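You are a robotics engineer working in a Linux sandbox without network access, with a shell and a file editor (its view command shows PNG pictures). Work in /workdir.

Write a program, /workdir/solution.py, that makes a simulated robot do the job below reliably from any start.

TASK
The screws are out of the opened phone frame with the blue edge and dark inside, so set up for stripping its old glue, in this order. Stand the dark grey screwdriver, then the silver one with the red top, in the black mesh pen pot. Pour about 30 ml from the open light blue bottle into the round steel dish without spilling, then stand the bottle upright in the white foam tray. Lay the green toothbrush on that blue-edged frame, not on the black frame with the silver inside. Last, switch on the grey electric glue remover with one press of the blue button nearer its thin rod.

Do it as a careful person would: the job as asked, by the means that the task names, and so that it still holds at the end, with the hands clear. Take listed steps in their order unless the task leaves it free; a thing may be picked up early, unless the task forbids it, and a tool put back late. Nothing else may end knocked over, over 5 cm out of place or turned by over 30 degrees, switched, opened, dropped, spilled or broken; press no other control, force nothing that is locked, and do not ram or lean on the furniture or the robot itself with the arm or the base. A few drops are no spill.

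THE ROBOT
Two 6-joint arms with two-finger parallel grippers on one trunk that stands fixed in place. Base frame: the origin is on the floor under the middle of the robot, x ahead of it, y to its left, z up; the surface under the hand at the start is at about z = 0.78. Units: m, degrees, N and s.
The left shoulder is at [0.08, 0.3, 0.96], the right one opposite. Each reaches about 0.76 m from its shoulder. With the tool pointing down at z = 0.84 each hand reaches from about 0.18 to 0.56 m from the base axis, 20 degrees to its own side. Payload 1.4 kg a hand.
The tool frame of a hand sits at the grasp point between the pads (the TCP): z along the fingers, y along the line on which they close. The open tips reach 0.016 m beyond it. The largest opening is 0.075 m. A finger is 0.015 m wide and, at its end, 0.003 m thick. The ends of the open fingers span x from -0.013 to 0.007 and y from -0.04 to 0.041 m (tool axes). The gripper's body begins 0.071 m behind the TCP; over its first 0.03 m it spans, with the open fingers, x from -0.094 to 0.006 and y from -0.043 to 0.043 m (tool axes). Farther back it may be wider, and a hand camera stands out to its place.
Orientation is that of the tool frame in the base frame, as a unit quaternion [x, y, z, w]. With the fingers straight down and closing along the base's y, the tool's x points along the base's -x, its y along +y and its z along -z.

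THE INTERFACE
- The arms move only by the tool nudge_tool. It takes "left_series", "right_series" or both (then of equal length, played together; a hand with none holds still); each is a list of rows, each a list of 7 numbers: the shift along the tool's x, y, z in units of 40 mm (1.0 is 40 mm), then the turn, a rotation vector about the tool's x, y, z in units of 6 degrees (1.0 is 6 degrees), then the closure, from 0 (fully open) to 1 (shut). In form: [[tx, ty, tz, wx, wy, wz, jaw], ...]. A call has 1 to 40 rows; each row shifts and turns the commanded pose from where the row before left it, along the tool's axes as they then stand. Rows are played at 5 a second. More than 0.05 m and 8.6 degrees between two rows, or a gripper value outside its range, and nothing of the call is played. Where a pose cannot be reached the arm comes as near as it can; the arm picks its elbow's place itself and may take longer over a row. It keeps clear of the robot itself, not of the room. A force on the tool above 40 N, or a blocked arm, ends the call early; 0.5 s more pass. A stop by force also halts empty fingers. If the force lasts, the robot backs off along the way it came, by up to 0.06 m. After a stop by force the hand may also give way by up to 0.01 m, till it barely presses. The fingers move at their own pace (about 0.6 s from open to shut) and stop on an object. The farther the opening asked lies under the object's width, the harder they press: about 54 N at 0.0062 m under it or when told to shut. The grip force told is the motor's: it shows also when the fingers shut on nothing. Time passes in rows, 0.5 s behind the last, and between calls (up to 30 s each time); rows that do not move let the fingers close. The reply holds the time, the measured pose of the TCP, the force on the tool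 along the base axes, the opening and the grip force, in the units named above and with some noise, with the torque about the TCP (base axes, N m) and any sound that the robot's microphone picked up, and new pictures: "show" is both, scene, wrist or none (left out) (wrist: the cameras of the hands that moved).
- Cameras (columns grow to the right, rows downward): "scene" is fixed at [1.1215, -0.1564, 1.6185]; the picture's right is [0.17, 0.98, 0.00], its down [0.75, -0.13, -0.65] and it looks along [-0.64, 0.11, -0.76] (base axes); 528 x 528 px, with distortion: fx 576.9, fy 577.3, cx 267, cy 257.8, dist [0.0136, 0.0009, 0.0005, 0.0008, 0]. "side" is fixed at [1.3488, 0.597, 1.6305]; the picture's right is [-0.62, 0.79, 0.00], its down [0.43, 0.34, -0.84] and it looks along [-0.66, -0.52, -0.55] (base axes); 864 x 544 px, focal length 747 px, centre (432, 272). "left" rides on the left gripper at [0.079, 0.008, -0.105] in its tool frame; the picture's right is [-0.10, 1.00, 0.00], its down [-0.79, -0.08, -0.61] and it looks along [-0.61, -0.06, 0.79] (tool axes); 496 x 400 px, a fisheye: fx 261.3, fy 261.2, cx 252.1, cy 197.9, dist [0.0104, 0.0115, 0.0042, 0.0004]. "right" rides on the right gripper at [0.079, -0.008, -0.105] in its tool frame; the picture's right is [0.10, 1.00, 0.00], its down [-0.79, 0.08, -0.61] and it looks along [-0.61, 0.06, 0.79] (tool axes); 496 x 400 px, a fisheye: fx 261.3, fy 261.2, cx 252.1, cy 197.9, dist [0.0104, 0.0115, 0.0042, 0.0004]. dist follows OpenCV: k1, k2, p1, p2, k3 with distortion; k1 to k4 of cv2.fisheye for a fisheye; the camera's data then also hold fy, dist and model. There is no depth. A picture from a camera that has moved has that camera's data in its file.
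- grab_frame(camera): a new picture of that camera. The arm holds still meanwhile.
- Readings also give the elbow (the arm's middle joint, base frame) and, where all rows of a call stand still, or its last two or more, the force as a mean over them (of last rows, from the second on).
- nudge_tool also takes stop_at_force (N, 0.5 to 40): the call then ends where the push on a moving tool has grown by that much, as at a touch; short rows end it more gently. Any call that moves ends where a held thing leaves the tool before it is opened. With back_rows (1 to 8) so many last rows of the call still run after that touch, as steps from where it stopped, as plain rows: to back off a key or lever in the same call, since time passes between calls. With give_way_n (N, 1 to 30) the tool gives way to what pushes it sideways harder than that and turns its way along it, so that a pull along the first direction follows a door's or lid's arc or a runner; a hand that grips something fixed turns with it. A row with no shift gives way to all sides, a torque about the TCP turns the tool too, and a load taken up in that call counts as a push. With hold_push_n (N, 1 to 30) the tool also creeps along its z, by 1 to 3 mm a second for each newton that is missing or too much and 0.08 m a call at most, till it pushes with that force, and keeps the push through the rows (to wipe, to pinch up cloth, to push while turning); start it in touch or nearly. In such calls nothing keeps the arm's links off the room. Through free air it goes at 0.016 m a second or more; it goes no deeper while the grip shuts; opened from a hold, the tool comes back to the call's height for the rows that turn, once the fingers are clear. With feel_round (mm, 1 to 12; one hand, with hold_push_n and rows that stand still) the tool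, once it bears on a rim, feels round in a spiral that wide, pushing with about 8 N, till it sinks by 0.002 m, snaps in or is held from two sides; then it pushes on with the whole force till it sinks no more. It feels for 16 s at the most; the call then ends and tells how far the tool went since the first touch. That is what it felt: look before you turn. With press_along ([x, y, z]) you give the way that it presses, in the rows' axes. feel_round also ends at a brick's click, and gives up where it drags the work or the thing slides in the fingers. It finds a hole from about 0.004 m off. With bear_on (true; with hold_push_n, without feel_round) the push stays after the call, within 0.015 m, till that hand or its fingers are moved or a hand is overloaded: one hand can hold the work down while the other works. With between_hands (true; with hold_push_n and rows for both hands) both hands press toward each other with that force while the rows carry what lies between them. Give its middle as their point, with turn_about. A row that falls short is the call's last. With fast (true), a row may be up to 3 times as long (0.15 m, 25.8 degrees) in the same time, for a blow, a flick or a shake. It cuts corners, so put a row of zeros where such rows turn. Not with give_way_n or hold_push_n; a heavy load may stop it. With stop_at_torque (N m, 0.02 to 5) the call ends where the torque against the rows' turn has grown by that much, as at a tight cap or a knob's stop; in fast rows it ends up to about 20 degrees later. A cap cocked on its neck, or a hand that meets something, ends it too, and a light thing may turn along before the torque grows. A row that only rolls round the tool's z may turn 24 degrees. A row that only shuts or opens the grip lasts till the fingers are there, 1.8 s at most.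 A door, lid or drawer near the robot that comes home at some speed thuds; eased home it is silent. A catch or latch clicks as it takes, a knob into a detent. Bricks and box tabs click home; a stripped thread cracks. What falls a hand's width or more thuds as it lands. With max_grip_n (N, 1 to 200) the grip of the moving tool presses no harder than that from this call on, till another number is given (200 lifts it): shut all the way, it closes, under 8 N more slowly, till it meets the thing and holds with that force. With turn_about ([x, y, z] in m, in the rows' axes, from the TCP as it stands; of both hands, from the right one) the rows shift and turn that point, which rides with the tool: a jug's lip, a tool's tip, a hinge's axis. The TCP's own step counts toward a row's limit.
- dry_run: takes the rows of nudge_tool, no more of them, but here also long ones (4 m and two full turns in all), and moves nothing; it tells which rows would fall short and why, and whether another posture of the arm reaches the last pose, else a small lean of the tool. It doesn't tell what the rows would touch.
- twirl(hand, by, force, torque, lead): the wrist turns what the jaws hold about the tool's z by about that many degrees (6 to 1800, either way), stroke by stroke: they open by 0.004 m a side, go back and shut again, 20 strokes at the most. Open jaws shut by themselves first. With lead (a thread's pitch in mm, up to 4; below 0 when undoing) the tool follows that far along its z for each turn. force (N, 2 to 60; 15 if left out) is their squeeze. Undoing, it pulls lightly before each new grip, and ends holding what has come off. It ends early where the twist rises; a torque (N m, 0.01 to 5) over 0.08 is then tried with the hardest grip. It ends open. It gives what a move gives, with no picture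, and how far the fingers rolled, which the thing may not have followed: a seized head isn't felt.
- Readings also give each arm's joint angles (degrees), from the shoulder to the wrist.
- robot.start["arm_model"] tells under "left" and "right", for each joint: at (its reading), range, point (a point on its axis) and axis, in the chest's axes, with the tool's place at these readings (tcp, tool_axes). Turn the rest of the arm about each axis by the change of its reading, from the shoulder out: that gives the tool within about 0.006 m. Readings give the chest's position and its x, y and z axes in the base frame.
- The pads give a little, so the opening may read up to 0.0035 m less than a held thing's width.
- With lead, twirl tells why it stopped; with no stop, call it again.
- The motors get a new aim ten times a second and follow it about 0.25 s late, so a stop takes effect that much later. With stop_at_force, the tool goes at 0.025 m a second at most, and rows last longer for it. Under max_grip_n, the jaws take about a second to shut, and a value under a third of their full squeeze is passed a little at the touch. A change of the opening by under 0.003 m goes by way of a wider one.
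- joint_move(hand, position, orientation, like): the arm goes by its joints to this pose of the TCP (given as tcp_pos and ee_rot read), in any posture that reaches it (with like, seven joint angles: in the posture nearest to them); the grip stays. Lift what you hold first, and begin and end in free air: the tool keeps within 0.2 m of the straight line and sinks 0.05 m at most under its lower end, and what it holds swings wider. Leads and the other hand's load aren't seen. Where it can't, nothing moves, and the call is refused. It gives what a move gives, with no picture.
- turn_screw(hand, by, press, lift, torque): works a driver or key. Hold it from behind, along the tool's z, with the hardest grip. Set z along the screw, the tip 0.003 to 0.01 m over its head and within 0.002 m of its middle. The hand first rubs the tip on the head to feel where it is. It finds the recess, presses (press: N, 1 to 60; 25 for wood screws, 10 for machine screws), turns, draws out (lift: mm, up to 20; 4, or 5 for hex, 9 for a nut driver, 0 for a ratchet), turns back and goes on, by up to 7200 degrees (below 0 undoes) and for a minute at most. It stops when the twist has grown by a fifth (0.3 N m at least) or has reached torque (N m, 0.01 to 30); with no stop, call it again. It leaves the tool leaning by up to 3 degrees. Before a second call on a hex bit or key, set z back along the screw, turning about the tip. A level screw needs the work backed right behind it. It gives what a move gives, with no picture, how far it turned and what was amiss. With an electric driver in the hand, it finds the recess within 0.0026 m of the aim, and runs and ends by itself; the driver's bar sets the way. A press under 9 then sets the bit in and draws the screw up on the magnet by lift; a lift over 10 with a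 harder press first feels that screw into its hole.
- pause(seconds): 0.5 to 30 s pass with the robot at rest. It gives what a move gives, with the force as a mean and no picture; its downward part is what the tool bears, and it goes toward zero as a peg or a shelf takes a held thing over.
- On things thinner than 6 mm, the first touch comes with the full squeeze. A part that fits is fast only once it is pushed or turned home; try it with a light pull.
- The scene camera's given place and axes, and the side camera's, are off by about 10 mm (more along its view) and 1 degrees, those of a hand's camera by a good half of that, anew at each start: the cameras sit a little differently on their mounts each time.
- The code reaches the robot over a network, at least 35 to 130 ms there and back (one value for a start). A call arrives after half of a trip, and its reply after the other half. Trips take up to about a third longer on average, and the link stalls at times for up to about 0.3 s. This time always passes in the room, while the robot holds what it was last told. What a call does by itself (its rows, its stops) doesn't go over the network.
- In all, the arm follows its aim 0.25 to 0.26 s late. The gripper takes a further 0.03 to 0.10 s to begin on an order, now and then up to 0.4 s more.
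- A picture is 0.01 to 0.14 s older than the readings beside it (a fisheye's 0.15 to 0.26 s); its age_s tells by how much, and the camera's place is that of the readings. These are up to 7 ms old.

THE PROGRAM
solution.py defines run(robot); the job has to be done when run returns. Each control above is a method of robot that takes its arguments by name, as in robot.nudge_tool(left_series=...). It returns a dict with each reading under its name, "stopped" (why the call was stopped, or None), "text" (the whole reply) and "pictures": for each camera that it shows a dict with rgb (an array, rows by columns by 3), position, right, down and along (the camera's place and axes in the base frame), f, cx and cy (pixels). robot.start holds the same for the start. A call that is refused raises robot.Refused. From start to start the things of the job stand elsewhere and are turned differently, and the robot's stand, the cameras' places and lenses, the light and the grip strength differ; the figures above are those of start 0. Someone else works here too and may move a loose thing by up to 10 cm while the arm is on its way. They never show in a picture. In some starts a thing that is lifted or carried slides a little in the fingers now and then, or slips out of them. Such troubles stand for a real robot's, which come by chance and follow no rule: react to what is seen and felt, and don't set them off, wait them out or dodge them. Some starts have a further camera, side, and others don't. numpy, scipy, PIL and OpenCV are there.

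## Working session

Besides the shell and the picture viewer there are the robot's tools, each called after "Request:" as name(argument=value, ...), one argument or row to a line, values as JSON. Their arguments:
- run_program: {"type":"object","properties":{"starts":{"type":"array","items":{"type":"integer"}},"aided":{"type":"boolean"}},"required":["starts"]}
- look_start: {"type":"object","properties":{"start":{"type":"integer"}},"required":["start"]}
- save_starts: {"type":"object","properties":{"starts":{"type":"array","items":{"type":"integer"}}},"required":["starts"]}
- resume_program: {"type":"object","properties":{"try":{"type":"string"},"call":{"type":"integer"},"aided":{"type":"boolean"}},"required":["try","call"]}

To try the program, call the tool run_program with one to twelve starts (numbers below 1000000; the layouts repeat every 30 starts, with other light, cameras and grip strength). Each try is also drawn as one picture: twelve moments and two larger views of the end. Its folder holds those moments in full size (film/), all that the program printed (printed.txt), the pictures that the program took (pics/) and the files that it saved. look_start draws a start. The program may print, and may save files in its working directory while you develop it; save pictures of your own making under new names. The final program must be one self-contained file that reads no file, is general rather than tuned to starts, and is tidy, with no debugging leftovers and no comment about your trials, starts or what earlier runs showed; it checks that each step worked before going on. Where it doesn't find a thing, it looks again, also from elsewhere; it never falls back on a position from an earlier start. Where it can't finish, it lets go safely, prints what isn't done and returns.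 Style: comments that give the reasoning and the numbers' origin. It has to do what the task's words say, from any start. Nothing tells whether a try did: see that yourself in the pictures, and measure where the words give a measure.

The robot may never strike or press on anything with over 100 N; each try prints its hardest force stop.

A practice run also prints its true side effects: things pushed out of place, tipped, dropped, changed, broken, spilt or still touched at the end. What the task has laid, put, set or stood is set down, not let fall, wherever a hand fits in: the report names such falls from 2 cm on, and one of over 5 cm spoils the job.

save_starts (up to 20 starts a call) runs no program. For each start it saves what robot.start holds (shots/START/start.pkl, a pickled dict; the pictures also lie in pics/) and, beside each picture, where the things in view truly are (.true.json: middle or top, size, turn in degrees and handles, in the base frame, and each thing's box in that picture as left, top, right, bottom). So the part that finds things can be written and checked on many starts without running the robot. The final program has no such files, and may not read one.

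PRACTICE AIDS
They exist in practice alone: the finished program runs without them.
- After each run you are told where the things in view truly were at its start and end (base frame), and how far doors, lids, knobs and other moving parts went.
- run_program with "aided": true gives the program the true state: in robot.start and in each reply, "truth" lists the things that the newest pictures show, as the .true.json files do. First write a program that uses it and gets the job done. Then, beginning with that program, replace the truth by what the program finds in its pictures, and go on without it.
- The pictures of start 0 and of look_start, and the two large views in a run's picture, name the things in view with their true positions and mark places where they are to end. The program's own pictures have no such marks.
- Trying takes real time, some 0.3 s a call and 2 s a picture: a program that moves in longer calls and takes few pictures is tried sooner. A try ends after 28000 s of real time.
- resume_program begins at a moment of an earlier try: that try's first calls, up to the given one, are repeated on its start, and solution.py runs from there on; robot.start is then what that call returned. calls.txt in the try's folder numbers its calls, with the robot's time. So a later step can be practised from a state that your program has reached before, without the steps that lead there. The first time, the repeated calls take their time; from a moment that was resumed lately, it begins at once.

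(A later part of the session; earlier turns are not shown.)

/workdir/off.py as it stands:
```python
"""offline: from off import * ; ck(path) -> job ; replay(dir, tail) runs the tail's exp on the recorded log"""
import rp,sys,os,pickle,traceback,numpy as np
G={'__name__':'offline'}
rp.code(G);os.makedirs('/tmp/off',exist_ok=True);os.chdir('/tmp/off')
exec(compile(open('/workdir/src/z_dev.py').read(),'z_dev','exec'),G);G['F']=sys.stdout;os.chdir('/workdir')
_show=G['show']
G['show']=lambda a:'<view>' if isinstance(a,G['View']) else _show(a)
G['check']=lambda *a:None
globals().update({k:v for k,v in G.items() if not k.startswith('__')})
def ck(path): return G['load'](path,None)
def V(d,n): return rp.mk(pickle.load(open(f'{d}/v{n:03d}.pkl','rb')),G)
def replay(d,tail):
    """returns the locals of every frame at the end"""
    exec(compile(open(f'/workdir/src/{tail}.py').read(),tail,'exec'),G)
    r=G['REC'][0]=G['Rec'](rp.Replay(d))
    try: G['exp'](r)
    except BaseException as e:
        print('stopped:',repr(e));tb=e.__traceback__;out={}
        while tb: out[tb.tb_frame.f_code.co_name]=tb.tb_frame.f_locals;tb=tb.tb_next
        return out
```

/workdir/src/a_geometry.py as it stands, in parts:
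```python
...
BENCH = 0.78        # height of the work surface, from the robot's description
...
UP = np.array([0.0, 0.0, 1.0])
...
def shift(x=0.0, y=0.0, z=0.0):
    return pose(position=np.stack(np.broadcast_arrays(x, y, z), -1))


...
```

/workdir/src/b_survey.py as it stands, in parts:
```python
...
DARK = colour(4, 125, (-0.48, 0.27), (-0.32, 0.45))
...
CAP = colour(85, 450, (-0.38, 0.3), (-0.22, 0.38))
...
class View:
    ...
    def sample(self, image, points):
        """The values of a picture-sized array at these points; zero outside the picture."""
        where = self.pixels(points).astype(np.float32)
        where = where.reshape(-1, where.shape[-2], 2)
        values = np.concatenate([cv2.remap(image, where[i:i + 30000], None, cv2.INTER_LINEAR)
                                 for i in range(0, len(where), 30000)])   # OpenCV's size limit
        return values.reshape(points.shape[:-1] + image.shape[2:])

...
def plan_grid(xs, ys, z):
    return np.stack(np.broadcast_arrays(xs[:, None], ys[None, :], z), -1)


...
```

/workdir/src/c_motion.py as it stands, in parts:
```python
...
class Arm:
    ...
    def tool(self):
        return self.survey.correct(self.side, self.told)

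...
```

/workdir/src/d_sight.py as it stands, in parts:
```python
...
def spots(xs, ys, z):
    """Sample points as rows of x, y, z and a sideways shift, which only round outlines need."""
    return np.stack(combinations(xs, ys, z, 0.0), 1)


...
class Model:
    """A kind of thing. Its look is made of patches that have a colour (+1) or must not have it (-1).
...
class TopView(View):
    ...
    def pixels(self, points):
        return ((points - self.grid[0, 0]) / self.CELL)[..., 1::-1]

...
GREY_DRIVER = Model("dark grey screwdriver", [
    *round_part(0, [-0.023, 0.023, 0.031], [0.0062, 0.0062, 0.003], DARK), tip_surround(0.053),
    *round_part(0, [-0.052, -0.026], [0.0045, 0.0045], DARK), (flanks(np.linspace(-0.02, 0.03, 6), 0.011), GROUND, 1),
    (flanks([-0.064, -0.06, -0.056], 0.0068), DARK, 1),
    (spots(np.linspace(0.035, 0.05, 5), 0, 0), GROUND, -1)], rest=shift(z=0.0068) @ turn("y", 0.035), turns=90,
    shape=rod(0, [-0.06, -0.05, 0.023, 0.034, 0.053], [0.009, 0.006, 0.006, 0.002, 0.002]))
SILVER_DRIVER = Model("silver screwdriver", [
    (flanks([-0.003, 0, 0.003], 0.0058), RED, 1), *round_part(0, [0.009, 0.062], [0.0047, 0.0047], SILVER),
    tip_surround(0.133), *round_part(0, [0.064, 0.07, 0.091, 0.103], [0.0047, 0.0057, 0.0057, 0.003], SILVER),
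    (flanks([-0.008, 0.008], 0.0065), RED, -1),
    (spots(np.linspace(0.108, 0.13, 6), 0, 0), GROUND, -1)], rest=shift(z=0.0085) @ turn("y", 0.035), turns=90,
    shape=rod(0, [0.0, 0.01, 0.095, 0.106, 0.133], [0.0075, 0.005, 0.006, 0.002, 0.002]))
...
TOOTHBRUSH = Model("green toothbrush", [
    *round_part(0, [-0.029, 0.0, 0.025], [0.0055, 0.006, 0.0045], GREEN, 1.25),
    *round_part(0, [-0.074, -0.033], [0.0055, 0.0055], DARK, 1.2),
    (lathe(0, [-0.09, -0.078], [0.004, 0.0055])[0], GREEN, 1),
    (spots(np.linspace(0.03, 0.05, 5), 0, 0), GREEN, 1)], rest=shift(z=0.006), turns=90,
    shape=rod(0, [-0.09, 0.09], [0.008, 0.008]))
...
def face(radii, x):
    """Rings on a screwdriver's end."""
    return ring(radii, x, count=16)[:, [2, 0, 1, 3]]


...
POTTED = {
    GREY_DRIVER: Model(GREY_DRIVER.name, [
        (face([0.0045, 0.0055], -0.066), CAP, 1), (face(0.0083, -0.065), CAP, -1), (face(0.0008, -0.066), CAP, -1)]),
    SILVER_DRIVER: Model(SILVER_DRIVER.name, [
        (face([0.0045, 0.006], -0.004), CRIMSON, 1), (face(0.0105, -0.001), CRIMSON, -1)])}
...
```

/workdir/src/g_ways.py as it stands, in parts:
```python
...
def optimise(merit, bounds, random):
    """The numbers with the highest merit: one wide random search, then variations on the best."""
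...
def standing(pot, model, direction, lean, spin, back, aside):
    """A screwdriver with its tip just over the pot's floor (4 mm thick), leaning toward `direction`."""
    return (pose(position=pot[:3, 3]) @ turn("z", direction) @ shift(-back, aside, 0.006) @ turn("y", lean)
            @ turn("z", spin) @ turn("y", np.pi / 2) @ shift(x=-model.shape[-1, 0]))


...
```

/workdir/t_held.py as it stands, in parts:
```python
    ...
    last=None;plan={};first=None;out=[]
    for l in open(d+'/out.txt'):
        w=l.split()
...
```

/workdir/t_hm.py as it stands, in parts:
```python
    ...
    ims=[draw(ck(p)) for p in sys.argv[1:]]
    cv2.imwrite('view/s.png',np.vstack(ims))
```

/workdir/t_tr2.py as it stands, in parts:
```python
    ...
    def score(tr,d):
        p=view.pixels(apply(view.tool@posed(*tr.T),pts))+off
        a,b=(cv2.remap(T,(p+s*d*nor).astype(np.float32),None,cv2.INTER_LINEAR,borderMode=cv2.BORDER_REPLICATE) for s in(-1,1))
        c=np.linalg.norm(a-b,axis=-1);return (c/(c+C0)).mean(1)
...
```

```bash
cd /workdir; cat > t_potcrop.py <<'E'
from off import *
import glob,re
def cases(pat):
    for d in sorted(glob.glob(pat)):
        for l in open(d+'/out.txt'):
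            if ' in pot ' in l:
                m=re.search(r'in pot (\w+).*? (\d\.\d+) \[(.*?)\] \((\S+) (\S+) .*<v(\d+)',l)
                yield d,m[1],float(m[2]),np.array(m[3].split(),float),shift(float(m[4])/1000,float(m[5])/1000,BENCH),int(m[6])
def crop(v,pot,r=.07,z=.108):
    g=plan_grid(pot[0,3]+np.linspace(-r,r,200),pot[1,3]+np.linspace(-r,r,200),BENCH+z)
    return v.sample(v.lens['rgb'].astype(np.float32),g).clip(0,255).astype(np.uint8)[...,::-1].copy()
if sys.argv[0].endswith('t_potcrop.py'):
    ims=[]
    for d,m,s,n,pot,k in cases(sys.argv[1]):
        im=crop(V(d,k),pot);cv2.putText(im,'%s %d %s %.2f'%(d[-2:],k,m[0],s),(2,12),0,.45,(0,255,0));ims.append(im)
    ims=ims[:48]
    while len(ims)%8: ims.append(0*ims[0])
    cv2.imwrite('view/s.png',np.vstack([np.hstack(ims[i:i+8]) for i in range(0,len(ims),8)]))
E
python3 t_potcrop.py 'runs/027_*'; sed -n 1,140p src/b_survey.py
```

```text
# ---------------------------------------------------------------------------
# Pictures, and the self-calibration that makes all cameras and both arms agree
# ---------------------------------------------------------------------------

ORANGE = np.array([190.0, 126.0, 66.0])   # the bench's colour, to which all pictures are balanced


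def colour(darkest, lightest, red, blue):
    """A range of colours: of brightness, and of log(red / green) and log(blue / green)."""
    low, high = np.array([np.log([darkest + 4, lightest + 4]), red, blue], np.float32).T
    return [((low + high) / 2, (high - low) / 2)]


def likeness(tones, ranges):
    """1 well inside one of these ranges of colours, 0.5 on its border and 0 far outside."""
    away = [np.square(np.square((tones[..., :3] - middle) / half)).sum(-1) for middle, half in ranges]
    return 1 / (1 + np.square(np.min(away, 0)))


# Read off balanced pictures, in which grey looks a little blue.
BARE = colour(35, 330, (0.28, 0.53), (-0.88, -0.38))
GROUND = BARE + colour(35, 130, (0.52, 0.95), (-0.1, 0.36))   # the bench or its dark red work mat
DARK = colour(4, 125, (-0.48, 0.27), (-0.32, 0.45))
BLACK = colour(-2, 62, (-2.0, 0.4), (-0.4, 1.6))
STEEL = colour(50, 450, (-0.42, 0.26), (-0.32, 0.40))
SILVER = colour(75, 450, (-0.38, 0.18), (-0.22, 0.38))
CAP = colour(85, 450, (-0.38, 0.3), (-0.22, 0.38))
WHITE = colour(135, 400, (-0.32, 0.10), (-0.15, 0.28))
RED = colour(15, 190, (0.58, 2.6), (-0.35, 1.3))
CRIMSON = colour(25, 260, (0.55, 2.6), (0.32, 1.4))   # bluer than the mat
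GREEN = colour(70, 330, (-0.70, 0.06), (-0.40, 0.03))
LIGHT_BLUE = (colour(22, 260, (-0.75, -0.17), (0.06, 0.39)) + colour(22, 260, (-1.1, -0.44), (0.12, 0.48))
              + colour(8, 200, (-2.0, -0.75), (0.2, 0.7)))   # greener than other blue things, at any depth of shade
BLUE = colour(50, 260, (-1.0, -0.15), (0.24, 0.9))


class View:
    """One picture with its lens and its pose. The survey keeps `frame` corrected."""

    def __init__(self, camera, picture, tool=None, opening=0.0):
        self.camera, self.lens = camera, picture
        self.told = from_axes([picture[k] for k in ("right", "down", "along")], picture["position"])
        self.frame = self.told
        self.told_tool = self.tool = tool     # the hand's pose, for a hand camera
        self.wobble = np.zeros(6)             # what the arm's error model leaves unexplained
        self.usable = self._usable(opening)
        # Cameras differ in gain and colour cast, so each picture is balanced on the orange bench.
        smooth = cv2.GaussianBlur(picture["rgb"].astype(np.float32), (0, 0), 0.6)
        red, green, blue = np.moveaxis(smooth, -1, 0)
        warm = (red > 70) & (green > 0.45 * red) & (green < 0.82 * red) & (blue < 0.7 * green)
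        gain = ORANGE / np.median(smooth[warm], 0) if warm.sum() > 500 else 1
        self.smooth = (smooth * gain).astype(np.float32)
        red, green, blue = np.moveaxis(np.log(self.smooth + 4), -1, 0)
        # Brightness and hue apart, so that shade changes only the first; then where the room is seen.
        self.tones = np.dstack([(red + green + blue) / 3, red - green, blue - green, self.usable])

    def shows(self, shade):
        """1 where the picture has this colour."""
        return (likeness(self.tones, shade) > 0.5) * self.tones[..., 3]

    @property
    def eye(self):
        return self.frame[:3, 3]

    def pixels(self, points):
        """Where these points of the base frame lie in the picture."""
        frame = self.frame.astype(points.dtype)
        x, y, z = np.moveaxis((points - frame[:3, 3]) @ frame[:3, :3], -1, 0)
        k = [float(value) for value in self.lens.get("dist", np.zeros(5))]
        if self.lens.get("model") == "fisheye":
            r = np.sqrt(x * x + y * y) + 1e-9
            angle = np.arctan2(r, z)
            a2 = angle * angle
            scale = angle * (1 + a2 * (k[0] + a2 * (k[1] + a2 * (k[2] + a2 * k[3])))) / r
            u, v = x * scale, y * scale
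        else:
            x, y = x / np.maximum(z, 0.01), y / np.maximum(z, 0.01)
            r2 = x * x + y * y
            scale = 1 + r2 * (k[0] + r2 * (k[1] + r2 * k[4]))
            u = x * scale + 2 * k[2] * x * y + k[3] * (r2 + 2 * x * x)
            v = y * scale + 2 * k[3] * x * y + k[2] * (r2 + 2 * y * y)
        return np.stack([self.lens["f"] * u + self.lens["cx"],
                         self.lens.get("fy", self.lens["f"]) * v + self.lens["cy"]], -1)

    def detail(self, points):
        """How much this view counts at a point: its pixels per square millimetre of bench."""
        line = self.eye - points
        return 1e-6 * self.lens["f"] ** 2 * (0.3 + 0.7 * abs(unit(line)[..., 2])) / (line ** 2).sum(-1)

    def sample(self, image, points):
        """The values of a picture-sized array at these points; zero outside the picture."""
        where = self.pixels(points).astype(np.float32)
        where = where.reshape(-1, where.shape[-2], 2)
        values = np.concatenate([cv2.remap(image, where[i:i + 30000], None, cv2.INTER_LINEAR)
                                 for i in range(0, len(where), 30000)])   # OpenCV's size limit
        return values.reshape(points.shape[:-1] + image.shape[2:])

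    def hide(self, shape):
        """Leave out of all fits what lies behind these balls (rows of x, y, z and radius)."""
        lines = shape[:, :3] - self.eye
        far = np.linalg.norm(lines, axis=1)
        ahead = lines @ self.frame[:3, 2] > 0.3 * far
        shown = np.ones(self.usable.shape, np.float32)
        for centre, radius in zip(self.pixels(shape[ahead, :3]), self.lens["f"] * shape[ahead, 3] / far[ahead]):
            cv2.circle(shown, tuple(int(k) for k in centre), int(1.2 * radius) + 3, 0, -1)
        self.tones[..., 3] *= shown
        return self

    def _usable(self, opening):
        """1 where the picture shows the room, 0 on its own hand and in the fisheye's dark corners."""
        height, width = self.lens["rgb"].shape[:2]
        usable = np.ones((height, width), np.float32)
        if self.tool is not None:
            parts = [finger_points(opening, sign) for sign in (-1, 1)]
            outlines = [self.pixels(apply(self.tool, part)) for part in parts]
            base = np.vstack(outlines)[:, 1].max() - 0.12 * height   # the body fills the rest below
            for outline in outlines:
                cv2.fillConvexPoly(usable, cv2.convexHull(outline.astype(np.int32)), 0)
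            usable[int(base):] = 0
            rows, columns = np.indices(usable.shape)
            usable[np.hypot(columns - width / 2, rows - height / 2) > 0.57 * width] = 0
            # The camera sits up to some 8 mm off its nominal place, which is about 18 px on the fingers.
            usable = cv2.erode(usable, cv2.getStructuringElement(cv2.MORPH_ELLIPSE, (37, 37)))
        return usable


def plan_grid(xs, ys, z):
    return np.stack(np.broadcast_arrays(xs[:, None], ys[None, :], z), -1)


class Survey:
    """Bundle adjustment of all pictures, with the arms' errors among the unknowns.

    The arms are read 2 to 6 degrees off, but nearly all of that is one fixed offset in each joint.
    Small patches on the bench are matched from picture to picture, and the joint offsets and all
    cameras' mounts are solved for. That brings hands and cameras to agree within 1 to 2 mm.
    """
```

View /workdir/view/s.png

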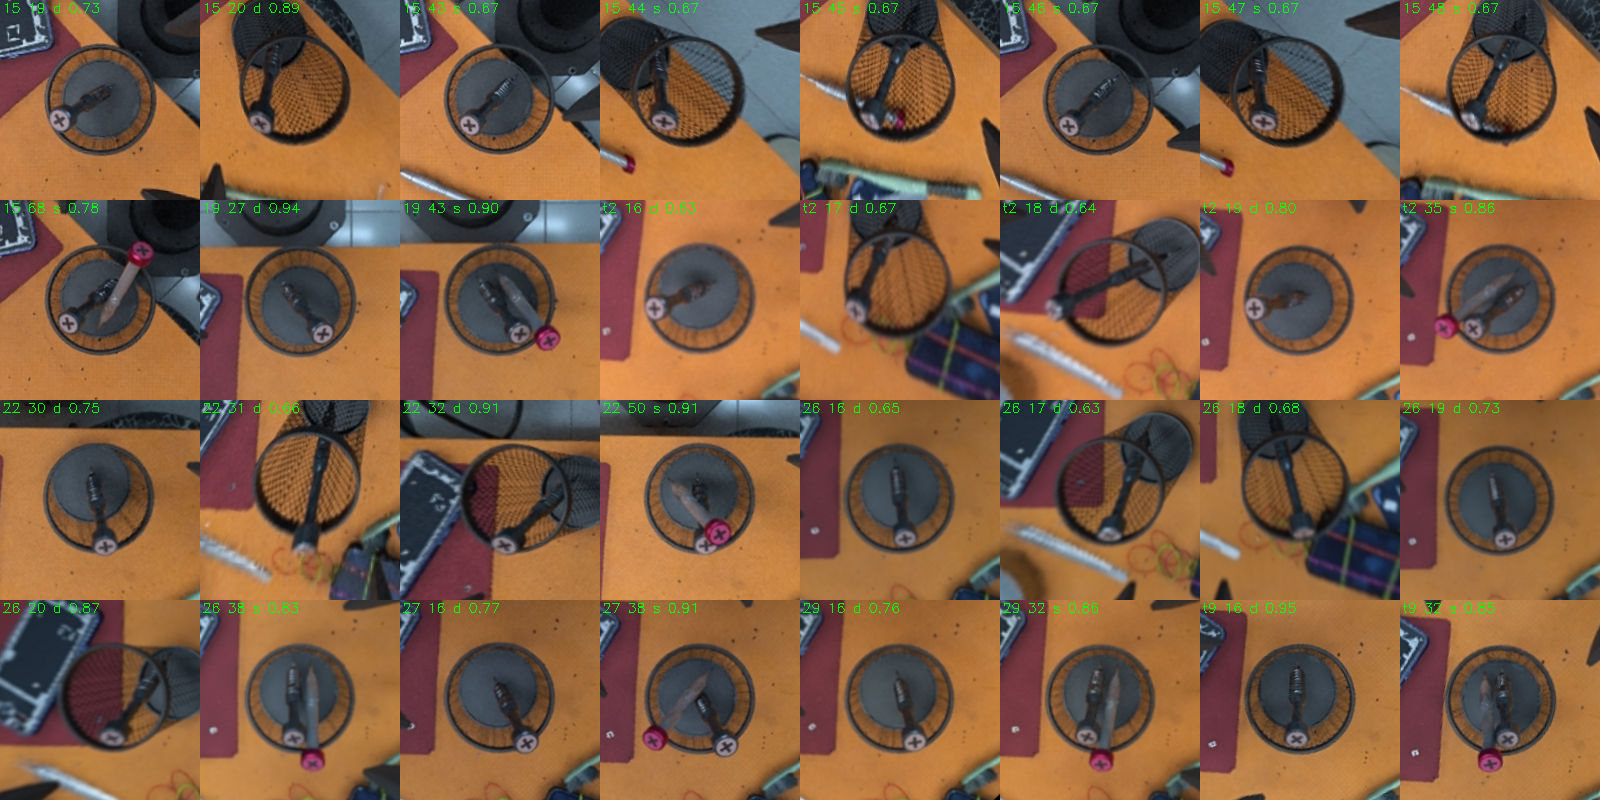

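```bash
cd /workdir; cat > t_pot2.py <<'E'
from t_potcrop import *
fr=lambda pot,model:(lambda direction,lean,back: standing(pot, model, direction, lean, 0*lean, back, 0*lean))
variants={'old':POTTED[GREY_DRIVER],
 'two':Model('g',[(face([0.004,0.005],-0.066),CAP,1),(face(0.009,-0.065),CAP,-1)]),
 'neck':Model('g',[(face([0.004,0.005],-0.066),CAP,1),(face(0.009,-0.065),CAP,-1),(spots(np.linspace(-0.045,0.02,12),0,0),DARK,1)]),
}
rng=np.random.default_rng(0)
def sc(v,pot): return ' '.join('%.2f'%optimise(lambda n:M.score(fr(pot,GREY_DRIVER)(*n),[v]),[(-np.pi,np.pi),(.2,.72),(.02,.037)],rng)[0] for M in variants.values())
for d,m,s,n,pot,k in cases('runs/02[57]_*'):
    if m=='dark': print('pos',d[5:],k,sc(V(d,k),pot))
for d in sorted(glob.glob('runs/02[57]_*')):
    l=[l for l in open(d+'/out.txt') if 'locate pen pot' in l][0];m=re.search(r'\((\S+) (\S+) .*<v(\d+).*<v(\d+)',l);pot=shift(float(m[1])/1000,float(m[2])/1000,BENCH)
    print('neg',d[5:],sc(V(d,int(m[3])),pot),'|',sc(V(d,int(m[4])),pot))
E
python3 t_pot2.py
```

```text
pos 025_start10 16 0.92 0.94 0.92
pos 025_start17 23 0.87 0.88 0.83
pos 025_start18 16 0.88 0.95 0.94
pos 025_start20 36 0.85 0.90 0.89
pos 025_start3 26 0.93 0.93 0.95
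pos 025_start4 16 0.77 0.92 0.92
pos 025_start7 42 0.96 0.97 0.98
pos 025_start8 16 0.91 0.97 0.97
pos 027_start15 19 0.67 0.86 0.90
pos 027_start15 20 0.91 0.90 0.96
pos 027_start19 27 0.92 0.92 0.95
pos 027_start2 16 0.68 0.85 0.82
pos 027_start2 17 0.67 0.93 0.91
pos 027_start2 18 0.64 0.85 0.88
pos 027_start2 19 0.79 0.88 0.80
pos 027_start22 30 0.88 0.90 0.92
pos 027_start22 31 0.66 0.85 0.90
pos 027_start22 32 0.91 0.93 0.96
pos 027_start26 16 0.87 0.97 0.98
pos 027_start26 17 0.63 0.96 0.97
pos 027_start26 18 0.68 0.88 0.91
pos 027_start26 19 0.87 0.94 0.95
pos 027_start26 20 0.86 0.97 0.98
pos 027_start27 16 0.80 0.87 0.88
pos 027_start29 16 0.71 0.87 0.92
pos 027_start9 16 0.93 0.96 0.97
neg 025_start10 0.59 0.59 0.69 | 0.77 0.77 0.74
neg 025_start17 0.59 0.61 0.68 | 0.75 0.79 0.65
neg 025_start18 0.55 0.53 0.63 | 0.66 0.76 0.76
neg 025_start20 0.56 0.59 0.68 | 0.60 0.67 0.67
neg 025_start3 0.61 0.67 0.76 | 0.60 0.67 0.72
neg 025_start4 0.54 0.52 0.62 | 0.66 0.86 0.70
neg 025_start7 0.61 0.72 0.79 | 0.60 0.67 0.75
neg 025_start8 0.57 0.59 0.68 | 0.75 0.85 0.79
neg 027_start15 0.64 0.67 0.74 | 0.60 0.67 0.75
neg 027_start19 0.65 0.67 0.74 | 0.60 0.67 0.72
neg 027_start2 0.60 0.60 0.68 | 0.66 0.82 0.66
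neg 027_start22 0.57 0.71 0.77 | 0.60 0.67 0.64
neg 027_start26 0.55 0.62 0.69 | 0.62 0.79 0.72
neg 027_start27 0.57 0.59 0.67 | 0.68 0.83 0.65
neg 027_start29 0.57 0.58 0.67 | 0.65 0.81 0.69
neg 027_start9 0.48 0.41 0.52 | 0.65 0.91 0.72
```

```bash
cd /workdir; cat > t_entry.py <<'E'
from off import *
import glob,re
M={'dark':GREY_DRIVER,'silver':SILVER_DRIVER,'green':TOOTHBRUSH}
def entries(pat):
    for d in sorted(glob.glob(pat)):
        L=[l for l in open(d+'/out.txt') if '[held]' not in l and ' near ' not in l];first=None
        for i,l in enumerate(L):
            if ' shut ' in l: first=int(re.search(r'<v(\d+)',l)[1])
            if ' hold ' in l and 'bottle' not in l and ' there? ' in L[i+1]:
                yield d,M[l.split()[4]],first,[int(k) for k in re.findall(r'<v(\d+)',L[i+1])],l[l.rindex('('):].strip()
if sys.argv[0].endswith('t_entry.py'):
    rows=[]
    for d,m,first,ks,h in entries(sys.argv[1]):
        if m is TOOTHBRUSH: continue
        vs=[V(d,k) for k in ks];tcp=vs[0].tool[:3,3]-.03*UP
        ims=[cv2.resize(V(d,first).lens['rgb'][0:300,150:350],(160,240)),cv2.resize(vs[0].lens['rgb'][0:300,150:350],(160,240))]
        for v in vs[1:]:
            c=v.pixels(tcp[None])[0];ims.append(cv2.resize(cv2.getRectSubPix(v.lens['rgb'],(100,120),(float(c[0]),float(c[1]))),(200,240),interpolation=cv2.INTER_CUBIC))
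        while len(ims)<4: ims.append(0*ims[-1])
        im=np.hstack(ims)[...,::-1].copy();cv2.putText(im,d[-7:]+' '+h,(2,12),0,.45,(0,255,0));rows.append(im)
    rows=rows[:12]
    while len(rows)%2: rows.append(0*rows[0])
    cv2.imwrite('view/s.png',np.vstack([np.hstack(rows[i:i+2]) for i in range(0,len(rows),2)]))
E
python3 t_entry.py 'runs/027_*'
```

```text
(no output)
```

View /workdir/view/s.png

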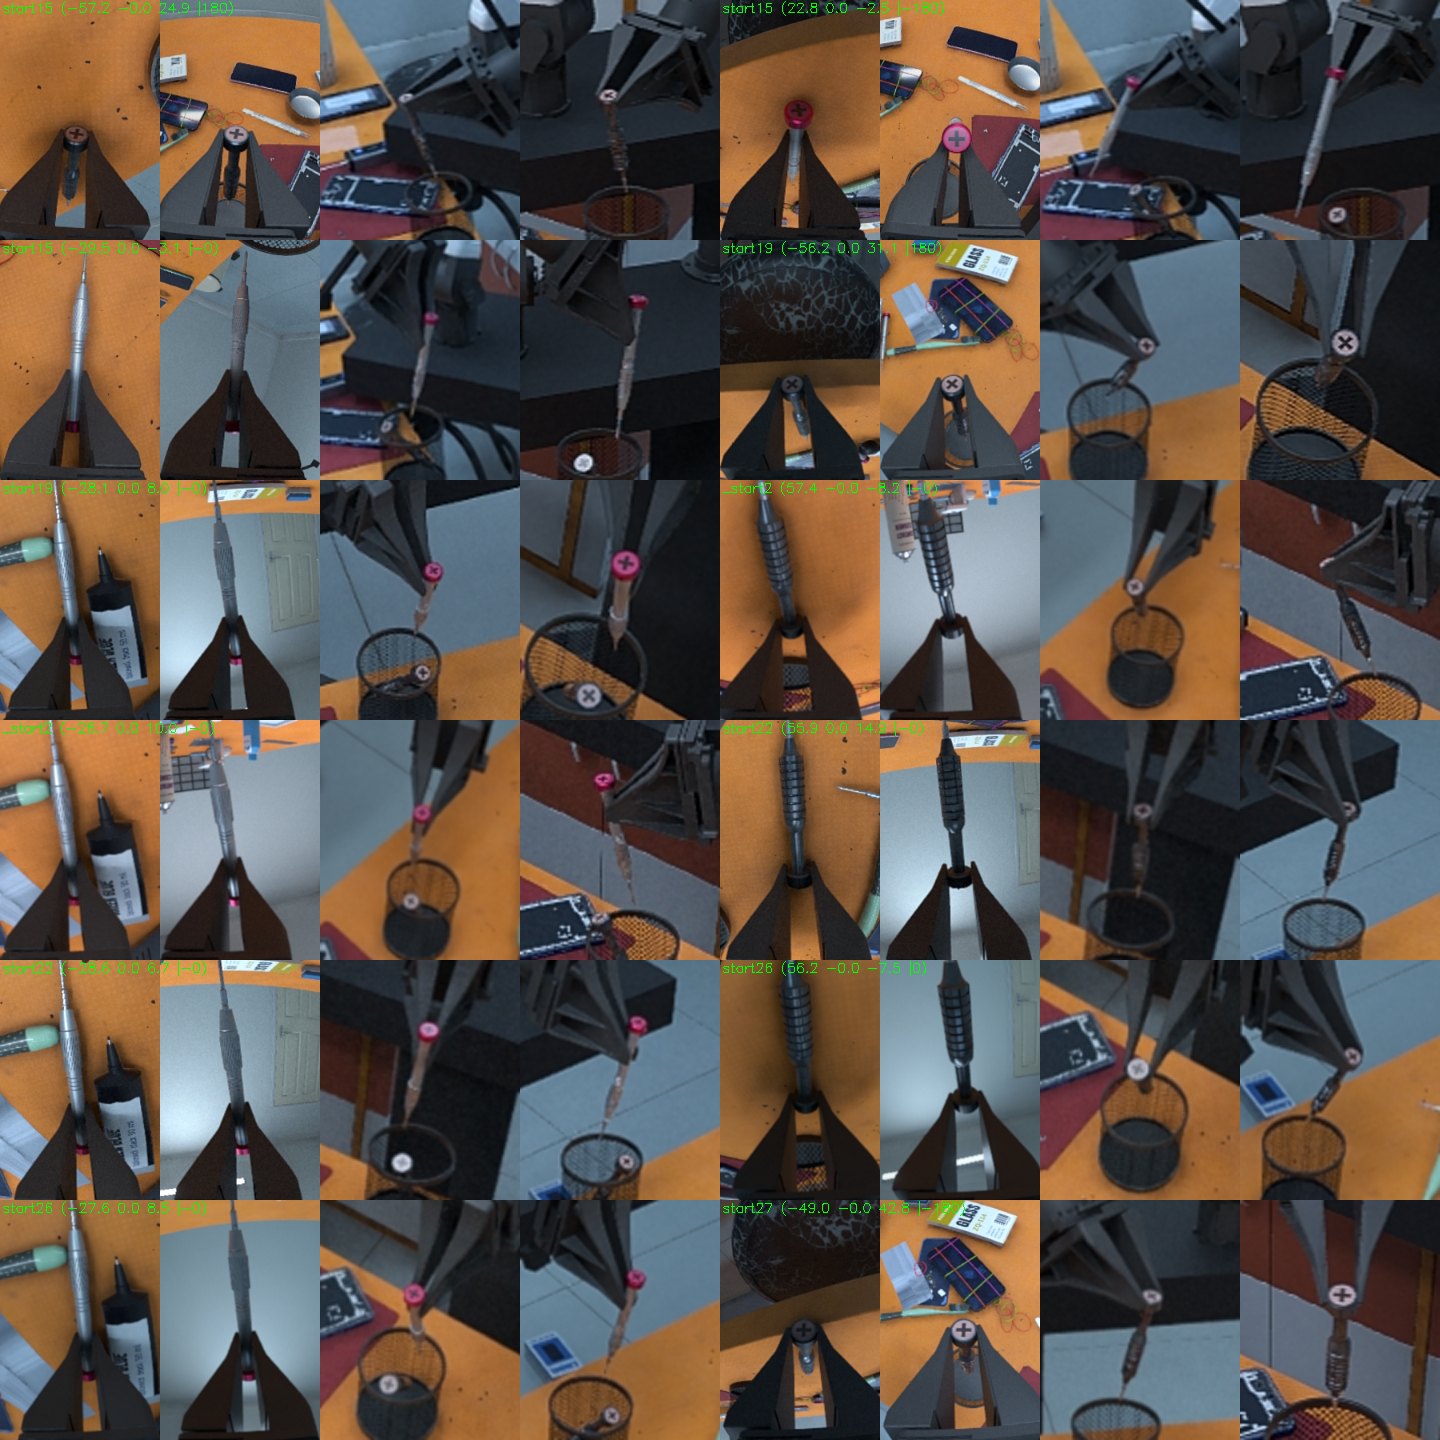

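```bash
cd /workdir; grep -E " (hold|slide|gauge|tipped|locate) " runs/027_start19/out.txt | grep -A40 "hold light" | cut -c1-130 | head -42; cat t_slide.py | head -30
```

```text
 169  126  739 hold light blue bottle 0.0350 <v052 right> (64.8 -0.0 35.7 |175)
 169  126  740 slide 0.7398 (2.4 0.0 -1.2 |0) -0.1755
 172  126  749 hold light blue bottle 0.0350 <v053 right> (64.8 -0.0 35.7 |175)
 172  127  749 slide 0.6506 (1.6 0.0 -2.0 |0) 2.7754
 172  127  749 gauge None 0.0000 1.0000 (623.4 -115.3 780.0 |0) <v055 right>
 175  128  768 hold light blue bottle 0.0350 <v056 right> (64.8 -0.0 35.7 |175)
 175  128  768 slide 0.6662 (2.9 0.0 -2.5 |0) 1.7892
 184  128  858 tipped 83.0000 84.0841 83.0945 [ 0.003 -0.01   0.097] <v060 right>
 189  128  914 hold light blue bottle 0.0350 <v061 right> (64.8 -0.0 35.7 |175)
 189  129  914 slide 0.6477 (1.6 0.0 -1.8 |0) 2.1878
 189  129  914 gauge 83.0953 0.0000 0.9995 (623.4 -115.3 780.0 |0) <v063 right>
 192  130  936 hold light blue bottle 0.0350 <v064 right> (64.8 -0.0 35.7 |175)
 192  130  937 slide 0.6632 (3.1 0.0 -2.7 |0) 0.9866
 195  131  946 hold light blue bottle 0.0350 <v065 right> (68.5 0.0 31.8 |175)
 195  131  946 slide 0.6462 (1.2 0.0 -0.4 |0) -2.0900
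 205  131  996 tipped 84.6086 85.6768 84.6377 [ 0.003 -0.009  0.093] <v069 right>
 210  131 1041 hold light blue bottle 0.0350 <v070 right> (68.5 0.0 31.8 |175)
 210  132 1041 slide 0.6357 (-0.0 0.0 0.7 |0) -2.2701
 210  132 1042 gauge 84.6377 1.0514 0.9995 (623.4 -115.3 780.0 |0) <v072 right>
 213  133 1061 hold light blue bottle 0.0350 <v073 right> (68.5 0.0 31.8 |175)
 213  133 1061 slide 0.6438 (0.9 0.0 -0.1 |0) -1.3431
 222  133 1126 tipped 88.1377 88.9508 87.9231 [ 0.003 -0.008  0.082] <v077 right>
 229  134 1157 hold light blue bottle 0.0348 <v078 right> (68.5 0.0 31.8 |175)
 229  134 1158 slide 0.6441 (-1.3 0.0 1.0 |0) 1.7724
 229  134 1158 gauge 87.9231 18.8211 0.9644 (623.4 -115.3 780.0 |0) <v080 right>
 237  139 1195 locate pen pot 0.9203 (396.0 76.7 780.0 |0) <v081 left> <v082 left>
 241  139 1212 hold light blue bottle 0.0348 <v083 right> (68.5 0.0 31.8 |175)
 241  139 1212 slide 0.6853 (-0.5 0.0 0.3 |0) -0.3373
 250  139 1273 tipped 90.7178 91.7203 90.4990 [-0.003  0.01   0.1  ] <v087 right>
 254  139 1297 hold light blue bottle 0.0348 <v088 right> (68.5 0.0 31.8 |175)
 254  140 1298 slide 0.6585 (-1.2 0.0 0.7 |0) 1.5449
 254  140 1298 gauge 90.4999 26.1974 0.9911 (623.4 -115.3 780.0 |0) <v090 right>
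 257  141 1321 hold light blue bottle 0.0348 <v091 right> (68.5 0.0 31.8 |175)
 257  142 1322 slide 0.6320 (0.6 0.0 0.3 |0) 0.1892
 266  142 1381 tipped 91.4506 92.1407 91.4529 [ 0.003 -0.008  0.099] <v095 right>
 270  142 1412 hold light blue bottle 0.0348 <v096 right> (68.5 0.0 31.8 |175)
 270  143 1413 slide 0.6361 (-1.3 0.0 1.1 |0) 1.5373
 270  143 1413 gauge 91.4529 31.3926 0.9822 (623.4 -115.3 780.0 |0) <v098 right>
 273  144 1431 hold light blue bottle 0.0348 <v099 right> (68.5 0.0 31.8 |175)
 273  145 1431 slide 0.6233 (-0.1 0.0 0.8 |0) -1.4406
 292  150 1483 locate blue-edged phone frame 0.9778 (430.4 -78.1 780.0 |-33) <v108 right> <v109 right>
 297  154 1507 locate green toothbrush 0.9611 (509.1 222.3 786.0 |-55) <v110 left> <v111 left>
import sys,pickle,numpy as np
from scipy.spatial.transform import Rotation as R
np.set_printoptions(suppress=True,precision=1,linewidth=200)
for d in sys.argv[1:]:
    log=pickle.load(open(d+'/log.pkl','rb'));print('==',d)
    last={};t0={}
    for i,(n,k,r) in enumerate(log):
        for s in('left','right'):
            w=r.get(s+'_grip_width');f=r.get(s+'_grip_force')
            if w is None: continue
            if f>20 and w>.003:
                if s not in last: t0[s]=r['time'];print(' hold',s,i,'w',w,'f',f,'t %.0f'%r['time'])
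                elif abs(w-last[s][0])>.00005 or abs(f-last[s][1])>3:
                    Y=R.from_quat(r[s+'_ee_rot']).as_matrix()[2]
                    print('    change',i,'w',last[s][0],w,'f',last[s][1],f,'after %.0f..%.0f s'%(last[s][2]-t0[s],r['time']-t0[s]),'rows',len(k.get(s+'_series',[])),'up in tool',Y)
                last[s]=w,f,r['time']
            elif s in last: print('    end after %.0f'%(r['time']-t0[s]),w);del last[s]
```

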